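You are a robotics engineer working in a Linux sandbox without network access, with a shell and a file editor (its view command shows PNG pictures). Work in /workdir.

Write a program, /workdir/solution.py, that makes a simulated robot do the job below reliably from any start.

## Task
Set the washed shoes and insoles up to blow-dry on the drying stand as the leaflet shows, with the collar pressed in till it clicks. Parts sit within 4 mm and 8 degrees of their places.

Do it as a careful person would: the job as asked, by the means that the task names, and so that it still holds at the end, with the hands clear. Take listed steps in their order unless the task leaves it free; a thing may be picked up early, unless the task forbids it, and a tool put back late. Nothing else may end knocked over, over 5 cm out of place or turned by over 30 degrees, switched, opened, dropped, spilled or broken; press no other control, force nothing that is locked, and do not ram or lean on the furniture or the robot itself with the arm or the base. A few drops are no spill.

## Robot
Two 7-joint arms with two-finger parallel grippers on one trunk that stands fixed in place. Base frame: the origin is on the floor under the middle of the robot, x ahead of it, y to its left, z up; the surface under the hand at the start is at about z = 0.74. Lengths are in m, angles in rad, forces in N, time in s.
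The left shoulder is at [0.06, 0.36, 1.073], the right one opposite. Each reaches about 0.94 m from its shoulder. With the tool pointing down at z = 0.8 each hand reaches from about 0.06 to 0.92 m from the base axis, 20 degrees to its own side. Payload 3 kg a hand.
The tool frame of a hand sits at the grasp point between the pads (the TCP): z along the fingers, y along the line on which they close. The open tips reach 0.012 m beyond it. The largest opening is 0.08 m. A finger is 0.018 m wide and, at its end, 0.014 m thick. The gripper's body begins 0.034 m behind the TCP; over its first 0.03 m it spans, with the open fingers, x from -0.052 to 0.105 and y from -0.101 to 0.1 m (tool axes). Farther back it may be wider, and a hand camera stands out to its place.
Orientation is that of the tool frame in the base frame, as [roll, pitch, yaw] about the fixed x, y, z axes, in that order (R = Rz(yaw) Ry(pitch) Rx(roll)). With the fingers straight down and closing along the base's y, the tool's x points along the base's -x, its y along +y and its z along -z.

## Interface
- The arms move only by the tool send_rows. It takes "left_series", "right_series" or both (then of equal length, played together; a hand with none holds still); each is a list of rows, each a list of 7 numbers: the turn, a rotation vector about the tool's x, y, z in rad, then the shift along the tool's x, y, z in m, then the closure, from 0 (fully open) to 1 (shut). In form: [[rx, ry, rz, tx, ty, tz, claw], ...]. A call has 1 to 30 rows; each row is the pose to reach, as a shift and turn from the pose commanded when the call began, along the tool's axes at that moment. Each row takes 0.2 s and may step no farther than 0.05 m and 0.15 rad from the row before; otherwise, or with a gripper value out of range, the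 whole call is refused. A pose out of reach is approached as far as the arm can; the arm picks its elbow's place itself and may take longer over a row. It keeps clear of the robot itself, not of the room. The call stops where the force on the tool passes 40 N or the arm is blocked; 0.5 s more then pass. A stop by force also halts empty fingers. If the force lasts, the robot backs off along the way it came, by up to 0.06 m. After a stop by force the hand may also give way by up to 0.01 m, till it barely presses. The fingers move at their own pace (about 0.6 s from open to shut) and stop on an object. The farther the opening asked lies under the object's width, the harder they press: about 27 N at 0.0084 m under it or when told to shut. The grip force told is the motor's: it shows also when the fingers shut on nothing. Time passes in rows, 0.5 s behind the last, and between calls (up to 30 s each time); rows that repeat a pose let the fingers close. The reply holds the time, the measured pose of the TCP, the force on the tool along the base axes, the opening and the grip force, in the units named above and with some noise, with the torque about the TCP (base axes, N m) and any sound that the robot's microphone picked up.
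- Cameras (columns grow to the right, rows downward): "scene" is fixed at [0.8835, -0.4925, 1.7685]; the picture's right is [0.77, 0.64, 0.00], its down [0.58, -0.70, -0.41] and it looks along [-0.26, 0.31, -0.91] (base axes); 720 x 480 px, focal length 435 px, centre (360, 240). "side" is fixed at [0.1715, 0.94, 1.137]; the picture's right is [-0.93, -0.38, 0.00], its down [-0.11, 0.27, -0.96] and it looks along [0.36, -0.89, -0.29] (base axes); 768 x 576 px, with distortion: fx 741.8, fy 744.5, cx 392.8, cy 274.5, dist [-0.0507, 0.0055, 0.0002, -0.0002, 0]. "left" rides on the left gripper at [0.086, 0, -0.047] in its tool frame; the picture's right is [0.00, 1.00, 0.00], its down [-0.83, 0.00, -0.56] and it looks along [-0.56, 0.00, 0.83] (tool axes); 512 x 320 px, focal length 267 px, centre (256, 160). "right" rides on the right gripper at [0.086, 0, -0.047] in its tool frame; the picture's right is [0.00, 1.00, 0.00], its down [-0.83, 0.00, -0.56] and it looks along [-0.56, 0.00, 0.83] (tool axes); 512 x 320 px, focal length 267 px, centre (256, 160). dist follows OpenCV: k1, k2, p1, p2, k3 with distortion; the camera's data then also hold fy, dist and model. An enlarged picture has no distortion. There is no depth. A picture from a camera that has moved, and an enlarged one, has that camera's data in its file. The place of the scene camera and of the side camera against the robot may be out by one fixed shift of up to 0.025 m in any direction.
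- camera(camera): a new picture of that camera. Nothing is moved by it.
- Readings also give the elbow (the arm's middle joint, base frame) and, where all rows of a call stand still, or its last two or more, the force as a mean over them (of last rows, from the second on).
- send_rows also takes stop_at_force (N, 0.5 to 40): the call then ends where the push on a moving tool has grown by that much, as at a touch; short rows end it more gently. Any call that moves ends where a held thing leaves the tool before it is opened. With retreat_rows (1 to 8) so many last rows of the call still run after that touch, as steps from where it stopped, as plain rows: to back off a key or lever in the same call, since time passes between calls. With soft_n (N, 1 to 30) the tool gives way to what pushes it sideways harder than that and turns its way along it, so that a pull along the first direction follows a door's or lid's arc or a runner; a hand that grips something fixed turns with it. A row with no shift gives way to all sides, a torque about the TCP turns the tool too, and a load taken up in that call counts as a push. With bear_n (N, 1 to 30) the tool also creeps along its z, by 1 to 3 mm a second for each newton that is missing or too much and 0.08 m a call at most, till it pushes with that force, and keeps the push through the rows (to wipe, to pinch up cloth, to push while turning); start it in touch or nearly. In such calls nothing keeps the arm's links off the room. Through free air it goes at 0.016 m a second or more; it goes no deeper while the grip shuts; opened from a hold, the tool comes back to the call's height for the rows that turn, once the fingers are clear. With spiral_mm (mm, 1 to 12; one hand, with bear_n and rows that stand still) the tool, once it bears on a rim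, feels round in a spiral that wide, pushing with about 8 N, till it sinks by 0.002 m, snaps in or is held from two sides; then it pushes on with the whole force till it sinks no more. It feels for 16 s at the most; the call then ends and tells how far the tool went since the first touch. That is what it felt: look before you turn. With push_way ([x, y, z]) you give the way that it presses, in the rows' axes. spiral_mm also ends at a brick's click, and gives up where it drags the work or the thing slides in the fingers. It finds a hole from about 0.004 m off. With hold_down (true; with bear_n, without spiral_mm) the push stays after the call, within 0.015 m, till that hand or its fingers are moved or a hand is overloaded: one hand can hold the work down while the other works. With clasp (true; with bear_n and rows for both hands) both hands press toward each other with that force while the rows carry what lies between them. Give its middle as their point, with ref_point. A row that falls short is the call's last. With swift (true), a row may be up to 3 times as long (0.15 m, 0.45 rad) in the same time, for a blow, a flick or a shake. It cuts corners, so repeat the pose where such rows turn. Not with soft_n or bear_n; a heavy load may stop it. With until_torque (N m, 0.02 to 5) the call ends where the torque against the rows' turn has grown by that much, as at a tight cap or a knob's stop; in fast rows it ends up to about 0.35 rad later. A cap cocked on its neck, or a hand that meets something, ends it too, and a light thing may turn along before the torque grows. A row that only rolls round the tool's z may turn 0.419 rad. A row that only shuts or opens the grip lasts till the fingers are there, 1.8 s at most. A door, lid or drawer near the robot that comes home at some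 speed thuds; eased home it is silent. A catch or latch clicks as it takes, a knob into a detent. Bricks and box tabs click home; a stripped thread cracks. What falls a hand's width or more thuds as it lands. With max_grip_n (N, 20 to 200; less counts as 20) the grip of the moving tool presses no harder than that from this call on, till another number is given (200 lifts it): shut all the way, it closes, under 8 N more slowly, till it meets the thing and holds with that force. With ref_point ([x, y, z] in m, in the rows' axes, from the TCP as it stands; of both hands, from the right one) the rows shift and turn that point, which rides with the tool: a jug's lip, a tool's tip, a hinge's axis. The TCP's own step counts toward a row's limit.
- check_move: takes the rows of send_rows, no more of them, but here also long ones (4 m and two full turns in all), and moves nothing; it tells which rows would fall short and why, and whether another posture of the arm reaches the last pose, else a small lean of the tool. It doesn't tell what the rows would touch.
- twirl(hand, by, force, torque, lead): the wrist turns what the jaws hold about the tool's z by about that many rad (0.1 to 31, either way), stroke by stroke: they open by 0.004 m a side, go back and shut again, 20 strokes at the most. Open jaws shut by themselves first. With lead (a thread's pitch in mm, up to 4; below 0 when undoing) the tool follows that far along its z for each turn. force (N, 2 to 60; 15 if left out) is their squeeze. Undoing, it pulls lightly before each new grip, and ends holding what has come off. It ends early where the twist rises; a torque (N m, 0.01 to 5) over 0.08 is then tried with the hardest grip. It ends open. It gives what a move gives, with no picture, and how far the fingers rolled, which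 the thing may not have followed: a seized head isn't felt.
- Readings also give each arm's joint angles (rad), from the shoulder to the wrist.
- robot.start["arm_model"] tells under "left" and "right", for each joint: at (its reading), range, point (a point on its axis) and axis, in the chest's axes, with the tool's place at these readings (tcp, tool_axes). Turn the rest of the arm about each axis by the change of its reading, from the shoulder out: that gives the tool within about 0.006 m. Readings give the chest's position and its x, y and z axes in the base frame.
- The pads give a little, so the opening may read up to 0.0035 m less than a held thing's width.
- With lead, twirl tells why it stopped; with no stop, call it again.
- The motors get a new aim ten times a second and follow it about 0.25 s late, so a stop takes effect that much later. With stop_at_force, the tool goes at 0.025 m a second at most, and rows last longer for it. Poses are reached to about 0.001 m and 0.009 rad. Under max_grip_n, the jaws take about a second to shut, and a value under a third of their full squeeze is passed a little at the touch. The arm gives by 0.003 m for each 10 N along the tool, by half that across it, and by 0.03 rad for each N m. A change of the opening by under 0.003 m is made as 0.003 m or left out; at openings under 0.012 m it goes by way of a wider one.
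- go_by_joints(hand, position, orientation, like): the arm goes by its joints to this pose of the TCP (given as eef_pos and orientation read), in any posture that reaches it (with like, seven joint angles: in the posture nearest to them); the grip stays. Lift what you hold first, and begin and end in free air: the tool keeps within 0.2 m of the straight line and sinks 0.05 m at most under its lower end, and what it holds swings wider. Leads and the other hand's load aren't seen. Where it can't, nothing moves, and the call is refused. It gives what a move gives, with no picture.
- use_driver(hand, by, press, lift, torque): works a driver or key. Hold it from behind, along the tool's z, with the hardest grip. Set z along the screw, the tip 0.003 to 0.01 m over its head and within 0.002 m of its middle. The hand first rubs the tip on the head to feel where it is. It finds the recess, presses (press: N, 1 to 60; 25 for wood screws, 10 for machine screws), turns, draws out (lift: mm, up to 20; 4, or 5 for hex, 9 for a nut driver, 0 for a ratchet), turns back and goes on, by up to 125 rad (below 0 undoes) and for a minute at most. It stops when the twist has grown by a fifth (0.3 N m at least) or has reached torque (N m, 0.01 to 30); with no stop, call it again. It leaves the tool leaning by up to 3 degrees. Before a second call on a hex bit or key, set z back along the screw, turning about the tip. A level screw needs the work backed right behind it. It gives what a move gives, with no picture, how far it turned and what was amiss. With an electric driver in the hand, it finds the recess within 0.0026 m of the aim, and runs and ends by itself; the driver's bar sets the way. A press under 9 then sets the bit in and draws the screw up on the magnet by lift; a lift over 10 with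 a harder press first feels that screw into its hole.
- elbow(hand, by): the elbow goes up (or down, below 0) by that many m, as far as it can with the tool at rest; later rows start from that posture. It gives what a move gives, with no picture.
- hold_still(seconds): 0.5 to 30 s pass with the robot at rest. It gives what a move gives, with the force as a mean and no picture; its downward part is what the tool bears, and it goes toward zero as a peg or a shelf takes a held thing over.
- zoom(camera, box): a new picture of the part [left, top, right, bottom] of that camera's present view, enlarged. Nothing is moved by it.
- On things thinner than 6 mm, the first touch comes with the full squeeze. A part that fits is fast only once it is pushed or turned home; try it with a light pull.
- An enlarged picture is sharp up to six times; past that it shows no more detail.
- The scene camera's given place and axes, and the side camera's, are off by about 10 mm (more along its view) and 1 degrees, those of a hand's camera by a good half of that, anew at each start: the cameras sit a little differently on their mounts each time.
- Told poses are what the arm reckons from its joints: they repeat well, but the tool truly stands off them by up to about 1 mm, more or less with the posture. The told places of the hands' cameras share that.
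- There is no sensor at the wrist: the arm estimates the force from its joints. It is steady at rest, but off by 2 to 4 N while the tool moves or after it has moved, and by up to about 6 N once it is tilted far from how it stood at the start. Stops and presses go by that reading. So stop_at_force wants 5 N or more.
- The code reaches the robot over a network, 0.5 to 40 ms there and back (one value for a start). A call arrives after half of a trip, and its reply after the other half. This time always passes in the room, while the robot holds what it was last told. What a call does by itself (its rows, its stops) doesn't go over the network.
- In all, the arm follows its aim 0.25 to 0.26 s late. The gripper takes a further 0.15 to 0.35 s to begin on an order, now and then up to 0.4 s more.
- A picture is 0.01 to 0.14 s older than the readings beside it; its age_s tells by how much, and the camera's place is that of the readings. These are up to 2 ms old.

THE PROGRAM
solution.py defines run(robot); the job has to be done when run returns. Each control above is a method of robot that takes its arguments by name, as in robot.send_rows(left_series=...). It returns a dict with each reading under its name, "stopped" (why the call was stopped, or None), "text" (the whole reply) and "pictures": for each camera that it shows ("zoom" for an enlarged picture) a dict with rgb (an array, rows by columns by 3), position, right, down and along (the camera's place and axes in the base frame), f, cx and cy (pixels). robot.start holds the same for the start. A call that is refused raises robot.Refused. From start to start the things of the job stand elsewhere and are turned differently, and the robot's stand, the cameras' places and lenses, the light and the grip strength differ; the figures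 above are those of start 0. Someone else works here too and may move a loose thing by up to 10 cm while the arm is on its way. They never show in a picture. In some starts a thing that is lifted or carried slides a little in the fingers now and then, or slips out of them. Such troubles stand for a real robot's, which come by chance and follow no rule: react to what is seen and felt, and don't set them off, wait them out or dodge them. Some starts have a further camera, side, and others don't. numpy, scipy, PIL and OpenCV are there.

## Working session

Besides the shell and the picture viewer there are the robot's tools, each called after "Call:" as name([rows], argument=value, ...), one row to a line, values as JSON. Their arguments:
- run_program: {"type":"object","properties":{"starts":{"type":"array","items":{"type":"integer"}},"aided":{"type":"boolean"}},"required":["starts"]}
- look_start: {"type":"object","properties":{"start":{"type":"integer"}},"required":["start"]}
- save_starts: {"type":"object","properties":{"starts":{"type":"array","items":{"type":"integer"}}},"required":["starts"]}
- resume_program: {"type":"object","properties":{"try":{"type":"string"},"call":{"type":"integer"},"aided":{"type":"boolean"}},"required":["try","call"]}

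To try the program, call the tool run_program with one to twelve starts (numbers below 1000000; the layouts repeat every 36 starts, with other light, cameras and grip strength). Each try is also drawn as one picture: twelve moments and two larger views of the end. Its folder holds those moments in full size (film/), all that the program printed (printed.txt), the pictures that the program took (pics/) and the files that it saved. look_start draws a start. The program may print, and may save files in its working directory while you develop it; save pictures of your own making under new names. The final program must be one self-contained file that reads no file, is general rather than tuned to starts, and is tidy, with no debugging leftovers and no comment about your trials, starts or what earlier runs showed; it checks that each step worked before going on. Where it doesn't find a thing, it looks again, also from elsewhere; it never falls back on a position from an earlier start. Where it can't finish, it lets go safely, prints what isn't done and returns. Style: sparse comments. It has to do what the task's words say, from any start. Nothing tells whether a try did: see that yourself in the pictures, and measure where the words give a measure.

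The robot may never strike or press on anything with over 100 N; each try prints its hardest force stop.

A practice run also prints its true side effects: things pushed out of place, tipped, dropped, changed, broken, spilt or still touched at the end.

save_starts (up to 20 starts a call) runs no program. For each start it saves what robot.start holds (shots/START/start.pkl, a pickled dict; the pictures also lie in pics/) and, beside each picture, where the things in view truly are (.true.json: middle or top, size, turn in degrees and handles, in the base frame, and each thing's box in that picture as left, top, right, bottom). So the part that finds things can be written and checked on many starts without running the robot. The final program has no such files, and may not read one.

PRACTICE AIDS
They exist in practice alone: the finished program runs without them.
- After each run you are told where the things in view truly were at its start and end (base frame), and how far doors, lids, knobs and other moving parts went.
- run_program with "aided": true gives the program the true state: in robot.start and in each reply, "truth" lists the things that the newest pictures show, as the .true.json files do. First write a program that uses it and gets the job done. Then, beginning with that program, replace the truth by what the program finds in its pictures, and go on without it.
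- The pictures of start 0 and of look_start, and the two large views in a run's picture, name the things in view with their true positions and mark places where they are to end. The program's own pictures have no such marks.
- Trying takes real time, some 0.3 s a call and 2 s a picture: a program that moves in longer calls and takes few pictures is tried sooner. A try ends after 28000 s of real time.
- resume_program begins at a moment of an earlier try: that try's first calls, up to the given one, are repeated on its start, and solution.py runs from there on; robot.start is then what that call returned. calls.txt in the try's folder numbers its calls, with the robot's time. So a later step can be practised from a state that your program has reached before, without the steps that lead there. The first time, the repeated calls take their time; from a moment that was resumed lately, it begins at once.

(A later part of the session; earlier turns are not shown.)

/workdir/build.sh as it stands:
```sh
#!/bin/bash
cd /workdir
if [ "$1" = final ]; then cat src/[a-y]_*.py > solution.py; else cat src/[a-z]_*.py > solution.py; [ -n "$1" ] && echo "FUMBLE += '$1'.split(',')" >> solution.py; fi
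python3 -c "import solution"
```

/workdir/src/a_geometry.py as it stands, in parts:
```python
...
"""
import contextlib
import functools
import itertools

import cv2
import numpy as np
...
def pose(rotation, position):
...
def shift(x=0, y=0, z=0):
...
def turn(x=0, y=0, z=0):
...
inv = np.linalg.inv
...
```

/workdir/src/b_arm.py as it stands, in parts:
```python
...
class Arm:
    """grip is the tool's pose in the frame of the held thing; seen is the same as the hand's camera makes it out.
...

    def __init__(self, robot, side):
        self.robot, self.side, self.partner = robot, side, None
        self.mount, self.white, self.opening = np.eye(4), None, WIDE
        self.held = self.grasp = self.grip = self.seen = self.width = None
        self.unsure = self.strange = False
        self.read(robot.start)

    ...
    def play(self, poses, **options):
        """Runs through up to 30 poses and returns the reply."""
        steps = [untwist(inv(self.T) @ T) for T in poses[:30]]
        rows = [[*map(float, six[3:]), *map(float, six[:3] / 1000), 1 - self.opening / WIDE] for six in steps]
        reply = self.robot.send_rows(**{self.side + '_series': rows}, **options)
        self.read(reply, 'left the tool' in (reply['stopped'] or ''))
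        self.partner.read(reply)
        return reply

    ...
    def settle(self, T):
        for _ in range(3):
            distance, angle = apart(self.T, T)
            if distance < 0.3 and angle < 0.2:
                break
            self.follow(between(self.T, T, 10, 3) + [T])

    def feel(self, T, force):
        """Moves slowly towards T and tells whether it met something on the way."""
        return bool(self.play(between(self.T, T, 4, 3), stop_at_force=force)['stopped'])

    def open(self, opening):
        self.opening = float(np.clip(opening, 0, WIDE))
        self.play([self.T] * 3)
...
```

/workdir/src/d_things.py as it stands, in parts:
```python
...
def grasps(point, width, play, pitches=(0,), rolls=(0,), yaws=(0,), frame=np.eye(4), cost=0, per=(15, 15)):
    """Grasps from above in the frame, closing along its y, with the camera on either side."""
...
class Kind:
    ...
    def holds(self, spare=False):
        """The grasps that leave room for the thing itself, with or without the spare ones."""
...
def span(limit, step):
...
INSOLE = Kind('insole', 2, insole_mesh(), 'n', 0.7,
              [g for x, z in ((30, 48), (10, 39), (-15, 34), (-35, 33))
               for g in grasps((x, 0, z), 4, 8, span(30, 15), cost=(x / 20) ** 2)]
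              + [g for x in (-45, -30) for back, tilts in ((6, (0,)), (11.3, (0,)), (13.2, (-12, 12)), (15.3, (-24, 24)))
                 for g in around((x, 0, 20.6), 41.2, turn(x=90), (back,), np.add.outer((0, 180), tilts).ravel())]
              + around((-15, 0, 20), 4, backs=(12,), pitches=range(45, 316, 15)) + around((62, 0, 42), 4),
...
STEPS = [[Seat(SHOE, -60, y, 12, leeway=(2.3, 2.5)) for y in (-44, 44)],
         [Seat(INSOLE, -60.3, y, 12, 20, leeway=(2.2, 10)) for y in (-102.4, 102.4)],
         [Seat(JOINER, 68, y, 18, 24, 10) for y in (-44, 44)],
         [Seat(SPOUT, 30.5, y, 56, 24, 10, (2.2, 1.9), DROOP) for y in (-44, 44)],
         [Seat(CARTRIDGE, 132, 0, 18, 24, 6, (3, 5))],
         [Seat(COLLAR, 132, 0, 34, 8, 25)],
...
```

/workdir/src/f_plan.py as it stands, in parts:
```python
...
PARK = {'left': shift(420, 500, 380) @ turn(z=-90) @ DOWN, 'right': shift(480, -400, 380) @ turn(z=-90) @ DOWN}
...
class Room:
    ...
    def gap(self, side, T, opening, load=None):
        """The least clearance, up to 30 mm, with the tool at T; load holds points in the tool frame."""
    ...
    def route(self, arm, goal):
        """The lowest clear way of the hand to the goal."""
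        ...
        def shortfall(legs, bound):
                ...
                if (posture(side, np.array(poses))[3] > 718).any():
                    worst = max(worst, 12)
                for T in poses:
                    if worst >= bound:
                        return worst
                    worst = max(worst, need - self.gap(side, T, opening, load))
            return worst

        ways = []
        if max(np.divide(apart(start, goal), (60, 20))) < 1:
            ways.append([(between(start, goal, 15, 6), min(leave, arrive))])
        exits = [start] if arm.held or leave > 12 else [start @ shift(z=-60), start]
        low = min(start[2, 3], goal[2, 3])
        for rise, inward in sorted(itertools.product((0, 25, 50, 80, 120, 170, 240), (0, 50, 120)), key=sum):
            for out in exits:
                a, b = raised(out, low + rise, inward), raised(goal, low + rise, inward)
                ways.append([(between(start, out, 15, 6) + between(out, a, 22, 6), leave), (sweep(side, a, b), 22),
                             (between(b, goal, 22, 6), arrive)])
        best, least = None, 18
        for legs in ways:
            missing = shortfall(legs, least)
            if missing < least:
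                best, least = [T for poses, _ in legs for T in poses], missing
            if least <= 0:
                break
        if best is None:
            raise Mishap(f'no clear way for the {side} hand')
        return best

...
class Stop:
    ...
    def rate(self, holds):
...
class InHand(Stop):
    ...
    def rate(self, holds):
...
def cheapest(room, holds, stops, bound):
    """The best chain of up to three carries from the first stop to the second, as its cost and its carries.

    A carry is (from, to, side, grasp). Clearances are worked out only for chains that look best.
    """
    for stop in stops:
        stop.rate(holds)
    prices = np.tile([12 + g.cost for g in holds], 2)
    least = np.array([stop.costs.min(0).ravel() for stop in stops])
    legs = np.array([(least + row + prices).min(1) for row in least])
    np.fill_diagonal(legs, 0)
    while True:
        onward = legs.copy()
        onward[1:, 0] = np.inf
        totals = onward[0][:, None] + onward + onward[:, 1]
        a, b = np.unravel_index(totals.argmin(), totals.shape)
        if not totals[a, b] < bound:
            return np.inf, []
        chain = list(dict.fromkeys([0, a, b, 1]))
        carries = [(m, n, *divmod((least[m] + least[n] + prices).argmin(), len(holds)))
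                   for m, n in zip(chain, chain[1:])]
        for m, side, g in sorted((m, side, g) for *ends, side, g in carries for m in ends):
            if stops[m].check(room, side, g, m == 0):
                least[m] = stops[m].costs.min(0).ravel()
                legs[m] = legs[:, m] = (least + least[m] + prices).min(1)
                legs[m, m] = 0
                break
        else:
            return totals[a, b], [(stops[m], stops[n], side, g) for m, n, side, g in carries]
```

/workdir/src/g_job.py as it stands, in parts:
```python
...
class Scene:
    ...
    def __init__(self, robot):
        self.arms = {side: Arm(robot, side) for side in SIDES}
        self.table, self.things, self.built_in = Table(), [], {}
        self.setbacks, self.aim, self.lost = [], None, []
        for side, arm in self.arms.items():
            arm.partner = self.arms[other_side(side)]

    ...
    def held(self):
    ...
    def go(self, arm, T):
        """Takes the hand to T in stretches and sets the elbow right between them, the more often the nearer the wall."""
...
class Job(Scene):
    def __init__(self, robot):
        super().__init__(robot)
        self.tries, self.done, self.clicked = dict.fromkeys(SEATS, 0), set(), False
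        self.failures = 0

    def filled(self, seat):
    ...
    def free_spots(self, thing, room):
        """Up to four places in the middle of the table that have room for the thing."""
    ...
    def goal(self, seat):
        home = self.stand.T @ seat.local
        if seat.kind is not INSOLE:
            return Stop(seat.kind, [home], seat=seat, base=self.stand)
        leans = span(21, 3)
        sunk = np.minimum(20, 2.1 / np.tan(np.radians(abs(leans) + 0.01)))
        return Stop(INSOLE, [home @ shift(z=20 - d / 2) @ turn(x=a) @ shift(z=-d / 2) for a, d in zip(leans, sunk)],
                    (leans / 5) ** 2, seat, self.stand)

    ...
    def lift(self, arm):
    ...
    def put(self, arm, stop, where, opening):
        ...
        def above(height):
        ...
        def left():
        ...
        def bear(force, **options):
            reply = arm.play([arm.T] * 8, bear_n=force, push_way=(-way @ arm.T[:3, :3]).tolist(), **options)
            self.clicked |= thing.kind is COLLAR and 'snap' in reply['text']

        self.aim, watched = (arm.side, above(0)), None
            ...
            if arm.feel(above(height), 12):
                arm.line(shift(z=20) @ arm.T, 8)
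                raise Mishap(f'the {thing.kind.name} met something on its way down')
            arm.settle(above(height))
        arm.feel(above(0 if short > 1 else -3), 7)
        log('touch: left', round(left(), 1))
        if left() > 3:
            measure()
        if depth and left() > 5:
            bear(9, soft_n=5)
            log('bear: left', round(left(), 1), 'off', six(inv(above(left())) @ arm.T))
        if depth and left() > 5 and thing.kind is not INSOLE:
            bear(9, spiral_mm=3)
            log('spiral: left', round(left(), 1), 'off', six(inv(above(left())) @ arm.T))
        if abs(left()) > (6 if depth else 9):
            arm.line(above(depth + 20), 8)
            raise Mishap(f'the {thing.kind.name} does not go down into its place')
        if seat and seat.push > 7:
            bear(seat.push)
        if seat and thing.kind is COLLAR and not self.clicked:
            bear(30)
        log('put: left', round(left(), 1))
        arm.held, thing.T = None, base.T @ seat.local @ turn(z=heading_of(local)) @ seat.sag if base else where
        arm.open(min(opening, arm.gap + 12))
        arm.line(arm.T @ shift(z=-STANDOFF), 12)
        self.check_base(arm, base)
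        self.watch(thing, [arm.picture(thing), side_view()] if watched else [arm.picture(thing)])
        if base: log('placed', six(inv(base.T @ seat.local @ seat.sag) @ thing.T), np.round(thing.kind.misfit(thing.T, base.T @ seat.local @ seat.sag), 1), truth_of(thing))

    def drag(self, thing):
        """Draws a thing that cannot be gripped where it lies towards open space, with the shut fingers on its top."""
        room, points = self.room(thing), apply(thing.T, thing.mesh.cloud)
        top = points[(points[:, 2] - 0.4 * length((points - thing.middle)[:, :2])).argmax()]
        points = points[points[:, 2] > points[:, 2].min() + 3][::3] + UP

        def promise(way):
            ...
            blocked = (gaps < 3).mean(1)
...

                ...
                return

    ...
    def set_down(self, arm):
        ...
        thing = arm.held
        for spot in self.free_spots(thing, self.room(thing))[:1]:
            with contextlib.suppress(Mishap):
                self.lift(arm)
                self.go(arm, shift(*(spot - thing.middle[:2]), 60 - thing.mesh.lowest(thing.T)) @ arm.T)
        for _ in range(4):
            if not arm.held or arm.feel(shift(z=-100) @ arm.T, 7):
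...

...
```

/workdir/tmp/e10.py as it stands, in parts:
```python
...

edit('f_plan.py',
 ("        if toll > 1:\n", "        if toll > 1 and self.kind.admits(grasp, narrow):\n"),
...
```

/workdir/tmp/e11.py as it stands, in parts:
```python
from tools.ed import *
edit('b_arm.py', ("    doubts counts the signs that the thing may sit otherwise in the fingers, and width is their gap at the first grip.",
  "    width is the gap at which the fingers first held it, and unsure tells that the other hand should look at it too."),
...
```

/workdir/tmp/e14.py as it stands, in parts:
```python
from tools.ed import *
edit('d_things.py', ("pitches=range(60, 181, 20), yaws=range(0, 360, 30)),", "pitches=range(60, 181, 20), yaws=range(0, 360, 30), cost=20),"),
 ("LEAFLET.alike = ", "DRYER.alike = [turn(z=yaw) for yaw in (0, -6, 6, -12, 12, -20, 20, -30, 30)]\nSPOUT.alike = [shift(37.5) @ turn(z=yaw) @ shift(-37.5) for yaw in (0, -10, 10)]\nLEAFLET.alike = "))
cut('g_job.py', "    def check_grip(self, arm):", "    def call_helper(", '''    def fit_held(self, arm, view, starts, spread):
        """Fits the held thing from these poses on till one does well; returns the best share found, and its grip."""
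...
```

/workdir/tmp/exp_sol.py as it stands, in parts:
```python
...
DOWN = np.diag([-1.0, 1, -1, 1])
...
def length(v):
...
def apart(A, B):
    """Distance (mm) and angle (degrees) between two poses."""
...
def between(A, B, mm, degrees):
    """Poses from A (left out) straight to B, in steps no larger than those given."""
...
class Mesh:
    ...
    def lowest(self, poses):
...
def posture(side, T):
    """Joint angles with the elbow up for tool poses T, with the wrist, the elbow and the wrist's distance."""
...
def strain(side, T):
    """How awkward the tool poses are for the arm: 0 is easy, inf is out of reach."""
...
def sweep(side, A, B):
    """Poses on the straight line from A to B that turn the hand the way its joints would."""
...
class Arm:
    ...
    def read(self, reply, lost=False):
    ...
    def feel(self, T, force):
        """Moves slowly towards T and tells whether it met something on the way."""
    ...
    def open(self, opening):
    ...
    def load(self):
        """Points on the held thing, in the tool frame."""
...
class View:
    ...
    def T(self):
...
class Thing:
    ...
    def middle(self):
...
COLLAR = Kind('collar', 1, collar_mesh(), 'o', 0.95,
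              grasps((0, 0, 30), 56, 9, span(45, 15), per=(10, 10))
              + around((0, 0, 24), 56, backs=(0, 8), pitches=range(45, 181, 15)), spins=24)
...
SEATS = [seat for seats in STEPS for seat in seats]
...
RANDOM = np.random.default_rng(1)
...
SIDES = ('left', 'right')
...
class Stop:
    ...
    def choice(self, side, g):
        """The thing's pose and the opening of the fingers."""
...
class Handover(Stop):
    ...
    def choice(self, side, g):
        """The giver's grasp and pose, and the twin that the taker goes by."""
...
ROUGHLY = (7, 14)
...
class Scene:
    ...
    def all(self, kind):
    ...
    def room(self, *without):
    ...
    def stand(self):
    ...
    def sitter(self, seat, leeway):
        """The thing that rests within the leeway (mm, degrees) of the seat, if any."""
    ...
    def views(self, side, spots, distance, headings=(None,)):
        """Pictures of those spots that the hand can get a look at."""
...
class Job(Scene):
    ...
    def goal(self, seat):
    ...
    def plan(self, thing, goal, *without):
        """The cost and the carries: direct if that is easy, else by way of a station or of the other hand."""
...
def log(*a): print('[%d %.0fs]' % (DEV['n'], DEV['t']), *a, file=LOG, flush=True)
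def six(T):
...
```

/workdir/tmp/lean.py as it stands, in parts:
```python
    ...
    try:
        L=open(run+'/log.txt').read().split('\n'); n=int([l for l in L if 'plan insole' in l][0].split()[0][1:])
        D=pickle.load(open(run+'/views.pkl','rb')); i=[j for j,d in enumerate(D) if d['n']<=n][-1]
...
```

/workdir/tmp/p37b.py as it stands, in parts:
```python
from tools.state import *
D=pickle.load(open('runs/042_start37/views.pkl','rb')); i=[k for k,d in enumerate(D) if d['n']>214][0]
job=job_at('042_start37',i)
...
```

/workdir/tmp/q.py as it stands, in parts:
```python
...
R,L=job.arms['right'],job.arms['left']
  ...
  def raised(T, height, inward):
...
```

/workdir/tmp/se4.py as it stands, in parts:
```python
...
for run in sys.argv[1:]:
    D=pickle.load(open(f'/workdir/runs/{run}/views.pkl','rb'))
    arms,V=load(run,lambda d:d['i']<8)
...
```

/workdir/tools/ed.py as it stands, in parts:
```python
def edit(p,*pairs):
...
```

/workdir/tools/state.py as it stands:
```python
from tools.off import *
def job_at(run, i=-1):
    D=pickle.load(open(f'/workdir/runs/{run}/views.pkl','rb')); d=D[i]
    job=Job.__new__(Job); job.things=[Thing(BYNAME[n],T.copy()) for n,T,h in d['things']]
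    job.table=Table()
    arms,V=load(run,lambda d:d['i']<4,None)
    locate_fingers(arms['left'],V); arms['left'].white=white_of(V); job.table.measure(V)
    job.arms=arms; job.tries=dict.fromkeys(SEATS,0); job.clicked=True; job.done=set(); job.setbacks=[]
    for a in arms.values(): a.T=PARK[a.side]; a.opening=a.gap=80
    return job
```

```bash
cd /workdir; cat tools/ed.py; cat > tmp/e1.py <<'EOF'
from tools.ed import *
edit('d_things.py',("""               for g in grasps((x, 0, z), 4, 8, span(30, 15), cost=(x / 20) ** 2)]
""","""               for rise in (0, 10) for g in grasps((x, 0, z + rise), 4, 8, span(30, 15), cost=(x / 20) ** 2 + 1.2 * rise)]
"""))
EOF
./py tmp/e1.py; ./build.sh; cat > tmp/p2.py <<'EOF'
from tools.state import *
import time
for run in ('043_start37','043_start48','043_start46','042_start37','043_start43','042_start42','042_start38'):
    L=open('runs/'+run+'/log.txt').read().split('\n'); D=pickle.load(open(f'runs/{run}/views.pkl','rb'))
    for l in L:
        if 'placed' in l and ('insole' in L[L.index(l)-1]):
            n=int(l.split()[0][1:]); i=[j for j,d in enumerate(D) if d['n']>n][0]
            job=job_at(run,i); job.lost=[]
            for seat in STEPS[1]:
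                t=job.sitter(seat,ROUGHLY) if 0 else next((t for t in job.all(INSOLE) if length(t.T[:3,3]-(job.stand.T@seat.local)[:3,3])<12),None)
                if t is None: continue
                t0=time.time(); c,car=job.plan(t,job.goal(seat))
                s=''
                if car:
                    a,b,side,g=car[0]; s=(SIDES[side],six(b.holds[g].T@DOWN),six(a.choice(side,g)[0])[2:4],a.choice(side,g)[1],six(b.choice(side,g)[0])[2:4]) if not isinstance(a,Handover) else 'handover'
                print(run,n,t.T[:2,3].round(),round(c,1),len(car),s,'%.0fs'%(time.time()-t0))
EOF
./py tmp/p2.py
```

```text
def edit(p,*pairs):
    p='/workdir/src/'+p; s=open(p).read()
    for a,b in pairs:
        assert a in s,(p,a[:70]); s=s.replace(a,b)
    open(p,'w').write(s)
def cut(p,a,b,new):
    p='/workdir/src/'+p; s=open(p).read(); i=s.index(a); j=s.index(b,i) if b else len(s)
    open(p,'w').write(s[:i]+new+s[j:])
043_start37 158 [783.  15.] 41.2 1 ('right', array([ 30.,   0.,  58.,  -0., -15., 180.]), array([12.1,  6. ]), 11, array([12.1,  6. ])) 17s
043_start37 201 [574.  21.] 17.5 1 ('left', array([30.,  0., 48.,  0., 15.,  0.]), array([12.1,  0. ]), 20, array([12.,  3.])) 6s
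043_start37 201 [784.  15.] 41.2 1 ('right', array([ 30.,   0.,  58.,  -0., -15., 180.]), array([12.1,  6. ]), 11, array([12.1,  6. ])) 16s
043_start37 234 [577.  23.] 18.4 1 ('left', array([30.,  0., 48.,  0., 15.,  0.]), array([12.1,  3. ]), 20, array([12.,  3.])) 6s
043_start37 234 [784.  14.] 41.2 1 ('right', array([ 30.,   0.,  58.,  -0., -15., 180.]), array([12.1,  6. ]), 11, array([12.1,  6. ])) 15s
043_start48 178 [863.  86.] 45.7 1 ('left', array([-15.,   0.,  44.,   0.,  30., 180.]), array([12.1,  6. ]), 15, array([18.8,  9. ])) 3s
043_start48 215 [864.  86.] 48.0 1 ('left', array([-15.,   0.,  44.,   0.,  30., 180.]), array([12.1,  6. ]), 20, array([18.8,  9. ])) 2s
043_start48 260 [662.  66.] 19.9 1 ('left', array([30.,  0., 48.,  0., 15.,  0.]), array([12.,  3.]), 15, array([12.,  3.])) 4s
043_start48 260 [865.  85.] 49.4 1 ('left', array([-35.,   0.,  43.,   0.,  30., 180.]), array([12.1,  6. ]), 20, array([18.8,  9. ])) 2s
043_start46 250 [ 646. -129.] inf 0  28s
043_start46 330 [ 647. -131.] 19.7 1 ('right', array([30.,  0., 48.,  0., 15.,  0.]), array([12.,  3.]), 15, array([12.,  3.])) 8s
043_start46 330 [593.  66.] 18.1 1 ('right', array([-15.,   0.,  34.,   0., -15.,   0.]), array([12., -3.]), 15, array([12., -3.])) 6s
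042_start37 161 [783.  13.] 39.5 1 ('right', array([  30.,    0.,   58.,    0.,    0., -180.]), array([12.,  3.]), 20, array([12.1,  6. ])) 16s
043_start43 206 [857.  79.] 48.3 1 ('left', array([-35.,   0.,  43.,   0., -15.,   0.]), array([12.1,  9. ]), 11, array([18.8,  9. ])) 5s
043_start43 250 [653.  80.] 18.8 1 ('left', array([30.,  0., 48.,  0., 15.,  0.]), array([12.,  3.]), 20, array([12.,  3.])) 3s
043_start43 250 [858.  78.] 48.7 1 ('left', array([-35.,   0.,  43.,   0., -15.,   0.]), array([12.1,  9. ]), 11, array([18.8,  9. ])) 5sTraceback (most recent call last):
  File "/workdir/tmp/p2.py", line 15, in <module>
    a,b,side,g=car[0]; s=(SIDES[side],six(b.holds[g].T@DOWN),six(a.choice(side,g)[0])[2:4],a.choice(side,g)[1],six(b.choice(side,g)[0])[2:4]) if not isinstance(a,Handover) else 'handover'
                                                                 ~~~~~~~~^^^^^^^^
  File "/workdir/solution.py", line 1282, in choice
    return self.poses[k], self.checked[k, side, g]
                          ~~~~~~~~~~~~^^^^^^^^^^^^
KeyError: (np.int64(11), np.int64(0), np.int64(56))
```

```bash
cd /workdir; grep -l Traceback runs/0*/log.txt; cat > tmp/e1.py <<'EOF'
from tools.ed import *
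edit('d_things.py',("cost=(x / 20) ** 2 + 1.2 * rise)]","cost=(x / 20) ** 2 + rise)]"))
edit('f_plan.py',("""    for stop in stops:
        stop.rate(holds)
""","""    stops = [copy.copy(stop) for stop in stops]
    for stop in stops:
        stop.rate(holds)
"""))
edit('a_geometry.py',("import contextlib\n","import contextlib\nimport copy\n"))
EOF
./py tmp/e1.py; ./build.sh; cat > tmp/p3.py <<'EOF'
from tools.state import *
import re
for run in ('043_start37','043_start48','042_start37','043_start43','041_start43','041_start48','041_start49','042_start42','042_start38'):
    L=open('runs/'+run+'/log.txt').read().split('\n'); D=pickle.load(open(f'runs/{run}/views.pkl','rb')); tk=None
    for l in L:
        if 'TAKE' in l: tk=l if 'insole' in l else None
        if 'PUT' in l and tk:
            p,t=[np.array(x.split(),float) for x in re.findall(r'\[([-\d. ]+)\]',l.split('PUT')[1])[:2]]
            if p[2]<13: continue
            P=lambda s: pose(Rotation.from_euler('xyz',s[3:],degrees=True).as_matrix(),s[:3])
            W,T=P(p),P(t)@DOWN; G=inv(W)@T; side=tk.split()[3]
            n=int(l.split()[0][1:]); i=[j for j,d in enumerate(D) if d['n']>n][0]
            job=job_at(run,i); th=[x for x,(a,b,h) in zip(job.things,D[i]['things']) if h][0]; room=job.room(th)
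            home=min((job.stand.T@s.local for s in STEPS[1]),key=lambda H:length(H[:3,3]-p[:3])); lean=p[3]
            print(run,p[:4],'now %.1f'%room.gap(side,T,4))
            for rise in (0,3,6):
                print('   ',rise,' '.join('%.1f:%.1f/%d'%(a,room.gap(side,X,4),posture(side,X)[3]) for a in np.linspace(5.5,lean,4) for X in [home@shift(z=10+rise)@turn(x=a)@shift(z=-10)@G]))
EOF
./py tmp/p3.py
```

```text
runs/011_start8/log.txt
runs/015_start0/log.txt
runs/015_start1/log.txt
runs/015_start2/log.txt
runs/015_start4/log.txt
runs/015_start6/log.txt
runs/015_start7/log.txt
runs/019_start0/log.txt
runs/019_start1/log.txt
runs/019_start2/log.txt
runs/019_start4/log.txt
runs/020_start1/log.txt
runs/020_start2/log.txt
runs/020_start4/log.txt
runs/021_start0/log.txt
runs/021_start2/log.txt
runs/021_start4/log.txt
runs/040_start57/log.txt
043_start37 [783.2  10.9  18.8   9. ] now 0.5
    0 5.5:-4.7/694 6.7:-2.8/690 7.8:-2.1/686 9.0:-3.5/682
    3 5.5:-3.7/693 6.7:-2.4/689 7.8:-1.2/686 9.0:-0.6/682
    6 5.5:-3.3/693 6.7:-1.9/689 7.8:-0.5/685 9.0:0.1/682
043_start48 [864.5  82.   18.8   9. ] now 6.3
    0 5.5:3.6/725 6.7:5.5/721 7.8:4.7/718 9.0:3.7/714
    3 5.5:4.9/725 6.7:7.0/721 7.8:6.5/717 9.0:5.5/714
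    6 5.5:6.2/724 6.7:8.0/721 7.8:7.6/717 9.0:6.7/714
043_start48 [863.8  82.7  18.8   9. ] now 7.7
    0 5.5:1.1/715 6.7:2.8/712 7.8:4.2/709 9.0:4.7/706
    3 5.5:2.3/714 6.7:4.0/711 7.8:6.0/708 9.0:6.7/705
    6 5.5:3.9/714 6.7:5.3/711 7.8:6.8/708 9.0:7.9/705
042_start37 [783.3  11.2  18.8   9. ] now 2.4
    0 5.5:3.4/708 6.7:2.3/704 7.8:1.0/700 9.0:-0.1/696
    3 5.5:3.8/708 6.7:2.6/704 7.8:1.5/700 9.0:0.4/696
    6 5.5:4.6/708 6.7:3.6/704 7.8:2.8/700 9.0:2.0/696
043_start43 [858.2  75.3  18.8   9. ] now 4.8
    0 5.5:2.4/727 6.7:4.2/723 7.8:3.3/719 9.0:2.4/715
    3 5.5:3.4/726 6.7:5.3/722 7.8:4.5/719 9.0:3.7/715
    6 5.5:5.1/726 6.7:6.7/722 7.8:6.0/718 9.0:5.2/715
041_start43 [857.9  75.9  22.2  12. ] now 2.9
    0 5.5:-3.4/726 7.7:-1.3/719 9.8:1.6/713 12.0:-0.1/706
    3 5.5:-2.4/726 7.7:-0.5/719 9.8:3.0/712 12.0:1.9/706
    6 5.5:-2.0/725 7.7:1.5/718 9.8:4.7/712 12.0:2.9/705
041_start48 [864.3  82.5  22.2  12. ] now 1.9
    0 5.5:2.5/725 7.7:2.1/718 9.8:0.7/712 12.0:-1.0/705
    3 5.5:3.8/724 7.7:3.9/717 9.8:2.2/711 12.0:0.5/705
    6 5.5:5.2/724 7.7:4.2/717 9.8:2.7/711 12.0:1.0/704
041_start49 [573.6 -24.6  18.8   9. ] now 10.3
    0 5.5:7.9/564 6.7:8.1/568 7.8:6.7/571 9.0:5.7/574
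    3 5.5:9.8/564 6.7:10.5/567 7.8:8.9/571 9.0:7.4/574
    6 5.5:11.5/563 6.7:12.5/567 7.8:11.4/570 9.0:9.7/574
042_start42 [891.  188.7  22.2  12. ] now 7.1
    0 5.5:-7.2/737 7.7:-4.3/730 9.8:-1.7/722 12.0:-0.9/715
    3 5.5:-6.4/737 7.7:-3.0/729 9.8:-0.5/722 12.0:1.9/715
    6 5.5:-5.4/736 7.7:-2.5/729 9.8:1.0/721 12.0:4.5/714
042_start38 [831.9  24.2  18.8   9. ] now 4.8
    0 5.5:5.2/717 6.7:4.4/713 7.8:3.7/709 9.0:2.7/706
    3 5.5:6.5/716 6.7:5.5/713 7.8:4.6/709 9.0:3.6/706
    6 5.5:7.9/716 6.7:7.0/712 7.8:6.2/709 9.0:5.3/705
```

```bash
cd /workdir; grep -A12 Traceback runs/040_start57/log.txt | tail -5; cat > tmp/e1.py <<'EOF'
from tools.ed import *
cut('f_plan.py',"        ways = []\n        if max(np.divide","        if best is None:",'''        def by(out, a, b):
            return [(between(start, out, 15, 6) + between(out, a, 22, 6), leave), (sweep(side, a, b), 22),
                    (between(b, goal, 22, 6), arrive)]

        def ways():
            if max(np.divide(apart(start, goal), (60, 20))) < 1:
                yield [(between(start, goal, 15, 6), min(leave, arrive))]
            exits = [start] if arm.held or leave > 12 else [start @ shift(z=-60), start]
            low = min(start[2, 3], goal[2, 3])
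            for rise, inward in sorted(itertools.product((0, 25, 50, 80, 120, 170, 240), (0, 50, 120, -70)),
                                       key=lambda pair: np.abs(pair).sum()):
                for out in exits:
                    yield by(out, raised(out, low + rise, inward), raised(goal, low + rise, inward))
            for _ in range(80):
                if least > 8:
                    height = RANDOM.uniform(low, 460)
                    a, b = (shift(*RANDOM.normal(size=2) * spread) @ raised(T, height, 0)
                            for T, spread in ((exits[0], 90), (goal, 40)))
                    yield by(exits[0], a, b)

        best, least = None, 18
        for legs in ways():
            missing = shortfall(legs, least)
            if missing < least:
                best, least = [T for poses, _ in legs for T in poses], missing
            if least <= 0:
                break
''')
edit('g_job.py',("""        for spot in self.free_spots(thing, self.room(thing))[:1]:
            with contextlib.suppress(Mishap):
                self.lift(arm)
                self.go(arm, shift(*(spot - thing.middle[:2]), 60 - thing.mesh.lowest(thing.T)) @ arm.T)
""","""        for spot in self.free_spots(thing, self.room(thing)):
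            with contextlib.suppress(Mishap):
                if arm.held:
                    self.lift(arm)
                    self.go(arm, shift(*(spot - thing.middle[:2]), 60 - thing.mesh.lowest(thing.T)) @ arm.T)
                break
"""),
("""        if depth and left() > 5:
            bear(9, soft_n=5)
            log('bear: left', round(left(), 1), 'off', six(inv(above(left())) @ arm.T))
        if depth and left() > 5 and thing.kind is not INSOLE:
            bear(9, spiral_mm=3)
            log('spiral: left', round(left(), 1), 'off', six(inv(above(left())) @ arm.T))
""","""        for attempt in range(3):
            if depth and left() > 5:
                on_rim = attempt == 1 and left() > depth - 4 and thing.kind is not INSOLE
                bear(9, **{'spiral_mm': 3} if on_rim else {'soft_n': 5})
                log('bear: left', round(left(), 1), 'off', six(inv(above(left())) @ arm.T))
"""),
("""        log('put: left', round(left(), 1))
""","""        if short > 1 and thing.kind is INSOLE:
            self.sink(arm, base.T @ seat.local)
        log('put: left', round(left(), 1))
"""),
("""    def drag(self, thing):""",'''    def sink(self, arm, home):
        """An insole that went in leaning may jump when let go, so it is straightened and lowered where there is room."""
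        lean, room = np.degrees(np.arcsin((inv(home) @ arm.held.T)[2, 1])), self.room(arm.held)
        for rise, angle in itertools.product((0, 2, 4), np.linspace(np.copysign(5.5, lean), lean, 4)):
            T = home @ shift(z=10 + rise) @ turn(x=angle) @ shift(z=-10) @ arm.grip
            if np.isfinite(strain(arm.side, T)) and room.gap(arm.side, T, arm.gap) > 0:
                log('SINK', rise, angle)
                arm.feel(T, 9)
                return

    def drag(self, thing):'''),
("(leans / 5) ** 2, seat, self.stand)","(leans / 5) ** 2 + 2 * (sunk < 19), seat, self.stand)"),
)
EOF
./py tmp/e1.py; ./build.sh; cat >> tmp/q.py <<'EOF'
import time; t0=time.time(); R.held=None
P=room.route(R,PARK['right']); print(len(P),time.time()-t0,min(room.gap('right',T,46) for T in P)); print(np.array([six(T@DOWN) for T in P[::4]]))
EOF
./py tmp/q.py | tail -14; grep -n "text'\]" src/*.py; grep -h -A3 "heard" runs/043_start58/log.txt | grep -E "heard" | cut -c1-150
```

```text
    t = self.sitter(seat, (30, 40)); log('END', seat.kind.name, t and np.round(seat.kind.misfit(t.T, self.stand.T @ seat.local @ seat.sag), 1))
  File "solution.py", line 1426, in sitter
    home = self.stand.T @ seat.local @ seat.sag
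           ^^^^^^^^^^
  File "solution.py", line 1422, in stand
[ 360.9 -365.5  440.     3.3   -0.8  -76.6] [-0.02 -0.87  0.    2.55  0.    1.41  1.32] gap 29 other 441 elbow 29
[ 360.7 -377.1  440.     1.7   -0.2  -83.3] [-0.06 -0.85  0.    2.53  0.    1.43  1.4 ] gap 30 other 451 elbow 35
[ 360.5 -388.6  440.     0.     0.   -90. ] [-0.09 -0.83  0.    2.51  0.    1.46  1.48] gap 30 other 462 elbow 42

30.0
32 0.28868579864501953 13.25837819767034
[[ 458.3  -35.5  264.9  -22.8  -34.2   77.2]
 [ 512.6    8.7  264.9  -22.8  -34.2   77.2]
 [ 519.   -63.6  284.9   -7.4  -32.9   44. ]
 [ 525.5 -135.8  304.9    3.6  -26.6   12.7]
 [ 531.9 -208.   324.9    8.8  -17.8  -15.8]
 [ 538.4 -280.2  345.     8.8   -9.2  -42.9]
 [ 544.8 -352.5  365.     4.8   -2.6  -69.7]
 [ 532.3 -405.   380.     0.     0.   -90. ]]
src/g_job.py:529:            self.clicked |= thing.kind is COLLAR and 'snap' in reply['text']
src/z_dev.py:44:                snd = [l for l in r['text'].split('\n') if 'sound' in l.lower() or 'heard' in l.lower()]
src/z_dev.py:45:                if 'spiral_mm' in kw: log('  SPIRAL', [l for l in r['text'].split('\n') if not l.startswith(('left', 'right', 'time', 'chest', 'truth'))][:4])
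src/z_dev.py:48:                if not r['stopped'] and 'short' in r['text']: log('  SHORT', [l[:300] for l in r['text'].split('\n') if 'short' in l])
src/z_dev.py:50:                    DEV['shown'] = 1; log({k: v for k, v in r.items() if k not in ('truth', 'pictures', 'arm_model') and 'left' not in k and 'right' not in k and k != 'text'}); log(r['text'][:300])
src/z_dev.py:51:            if name == 'elbow': log('  elbow', kw['hand'], r['stopped'], DEV.get('q' + kw['hand']), '->', np.array(r[kw['hand'] + '_joint angles']), r['text'][:100].split('\n')[0])
[612 822s]   rows {'bear_n': 25} F [-6.7  0.4 23.7] gap 0.0551 STOP  ['heard: snap']
[652 903s]   SPIRAL ['the right tool went since the first touch: [0.0005, 0.0013, -0.0002]', 'heard: pop']
[652 903s]   rows {'bear_n': 9, 'spiral_mm': 3} F [-2.4  0.4  4.4] gap 0.0514 STOP  ['heard: pop']
[1251 1979s]   rows {'bear_n': 25} F [-10.1   6.1  24.8] gap 0.0551 STOP  ['heard: snap']
```

```bash
cd /workdir; for f in runs/03[5-9]_*/log.txt runs/04[0-3]_*/log.txt; do awk -v f=$f '/TAKE/{k=$5} /touch: left/{t=$5} /bear: left/{b=$5; s="-"; getline; getline; getline; if ($0 ~ /spiral: left/) s=$5; print substr(f,6,11),k,"touch",t,"bear",b,"spiral",s}' $f; done | sort -k2,2 | awk '{printf "%s %s %s>%s>%s\n",$1,$2,$4,$6,$8}' | column -c 200
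```

```text
bash: column: command not found
```

```bash
cd /workdir; for f in runs/03[5-9]_*/log.txt runs/04[0-3]_*/log.txt; do awk -v f=$f '/TAKE/{k=$5} /touch: left/{t=$5} /bear: left/{b=$5; s="-"; getline; getline; getline; if ($0 ~ /spiral: left/) s=$5; print k,substr(f,6,3) "_" substr(f,15,2),t ">" b ">" s}' $f; done | sort | paste - - - -
```

```text
cartridge 039_57 23.1>0.5>-	cartridge 041_43 22.4>0.4>-	cartridge 042_44 23.1>0.0>-	collar 039_48 8.4>8.2>1.9
collar 042_40 8.4>8.5>2.2	collar 043_43 7.3>7.1>0.8	collar 043_53 7.0>1.3>-	collar 043_58 8.0>2.0>-
dryer 039_49 28.3>28.1>28.6	dryer 041_48 26.7>4.5>-	dryer 042_40 28.4>28.3>0.1	dryer 042_42 25.6>9.6>1.7
dryer 042_42 27.2>28.6>27.8	dryer 043_49 28.0>27.1>27.0	dryer 043_50 11.0>11.4>9.9	dryer 043_50 26.1>0.5>-
dryer 043_50 27.2>27.1>26.1	dryer 043_52 26.0>24.9>-0.8	dryer 043_53 26.7>0.2>-	dryer 043_53 28.3>28.3>0.8
dryer 043_54 27.3>27.0>-0.9	dryer 043_54 29.0>28.2>28.1	dryer 043_54 29.2>28.9>1.2	dryer 043_58 28.2>17.9>0.1
insole 037_15 21.7>8.1>-	insole 039_48 10.5>-0.6>-	insole 039_49 18.1>10.2>-	insole 039_49 20.1>20.0>-
insole 039_49 7.2>6.7>-	insole 039_49 7.5>7.8>-	insole 039_51 20.1>1.3>-	insole 039_57 18.8>18.7>-
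insole 042_39 17.8>1.6>-	insole 042_45 20.4>20.3>-	joiner 037_12 23.3>-0.0>-	joiner 037_17 23.9>-0.1>-
joiner 039_51 23.4>23.3>-0.4	joiner 039_57 25.5>25.2>1.5	joiner 041_43 24.7>25.2>24.2	joiner 041_48 23.6>-0.0>-
joiner 041_55 23.1>0.3>-	joiner 042_36 23.7>23.6>-0.2	joiner 042_39 22.8>0.0>-	joiner 042_44 23.5>23.0>0.0
joiner 043_46 23.4>22.9>-0.1	joiner 043_58 23.5>22.8>0.2	shoe 043_48 4.6>4.5>-	spout 037_15 25.3>10.8>1.3
spout 039_48 23.6>23.2>22.9	spout 039_48 24.6>24.3>-0.7	spout 039_51 23.4>-0.3>-	spout 041_43 23.3>7.4>-1.1
spout 041_57 22.8>22.4>22.5	spout 041_57 24.0>24.0>23.7	spout 042_36 24.5>24.2>-0.3	spout 042_42 22.9>-0.3>-
spout 042_50 23.3>22.1>6.5	spout 042_50 25.6>25.1>25.3	spout 042_50 25.7>25.2>25.1	spout 042_50 26.3>25.7>25.6
spout 042_55 22.2>-0.8>-	spout 043_46 24.3>24.0>-0.0	spout 043_48 23.0>-0.4>-	spout 043_48 23.1>-0.2>-
spout 043_49 24.3>0.5>-	spout 043_54 23.7>4.4>-		
```

```bash
cd /workdir; cat > tmp/e1.py <<'EOF'
from tools.ed import *
edit('a_geometry.py',("import itertools\n","import itertools\nimport re\n"))
edit('b_arm.py',("""    def __init__(self, robot, side):
        self.robot, self.side, self.partner = robot, side, None
""","""    def __init__(self, robot, side, sounds):
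        self.robot, self.side, self.sounds, self.partner = robot, side, sounds, None
"""),("""        self.read(reply, 'left the tool' in""","""        self.sounds += re.findall(r'\\b(snap|pop)\\b', reply['text'])
        self.read(reply, 'left the tool' in"""))
edit('g_job.py',("""        self.arms = {side: Arm(robot, side) for side in SIDES}
""","""        self.sounds = []
        self.arms = {side: Arm(robot, side, self.sounds) for side in SIDES}
"""),("""        self.tries, self.done, self.clicked = dict.fromkeys(SEATS, 0), set(), False
        self.failures = 0
""",'''        self.tries, self.done, self.failures = dict.fromkeys(SEATS, 0), set(), 0

    @property
    def clicked(self):
        """The collar snaps as its catch takes and pops if it comes free."""
        return self.sounds[-1:] == ['snap']
'''),("""            reply = arm.play([arm.T] * 8, bear_n=force, push_way=(-way @ arm.T[:3, :3]).tolist(), **options)
            self.clicked |= thing.kind is COLLAR and 'snap' in reply['text']
""","""            arm.play([arm.T] * 8, bear_n=force, push_way=(-way @ arm.T[:3, :3]).tolist(), **options)
"""),("""        for attempt in range(3):
            if depth and left() > 5:
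                on_rim = attempt == 1 and left() > depth - 4 and thing.kind is not INSOLE
                bear(9, **{'spiral_mm': 3} if on_rim else {'soft_n': 5})
                log('bear: left', round(left(), 1), 'off', six(inv(above(left())) @ arm.T))
""","""        for _ in range(3):
            before = left()
            if not depth or before < 5:
                break
            bear(9, soft_n=5)
            log('bear: left', round(left(), 1), 'off', six(inv(above(left())) @ arm.T))
            if left() > before - 2:
                if left() > max(depth - 4, 5) and thing.kind is not INSOLE:
                    bear(9, spiral_mm=3)
                    log('spiral: left', round(left(), 1), 'off', six(inv(above(left())) @ arm.T))
                break
"""),("""        if seat and thing.kind is COLLAR and not self.clicked:
""","""        if seat in SEATS[-2:] and not self.clicked:
"""))
EOF
./py tmp/e1.py; sed -i 's/job.clicked=True; /job.sounds=["snap"]; /' tools/state.py; ./build.sh; head -22 src/a_geometry.py
```

```text
"""Sets the washed shoes and insoles up to blow-dry on the drying stand.

Lengths are in mm and heights count from the table top. Poses are 4 x 4 matrices.
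"""
import contextlib
import copy
import functools
import itertools
import re

import cv2
import numpy as np
from scipy.interpolate import CubicSpline
from scipy.spatial import ConvexHull, cKDTree
from scipy.spatial.distance import cdist
from scipy.spatial.transform import Rotation

TABLE = np.array([0, 0, 740.0])
UP = np.array([0, 0, 1.0])
DOWN = np.diag([-1.0, 1, -1, 1])
```

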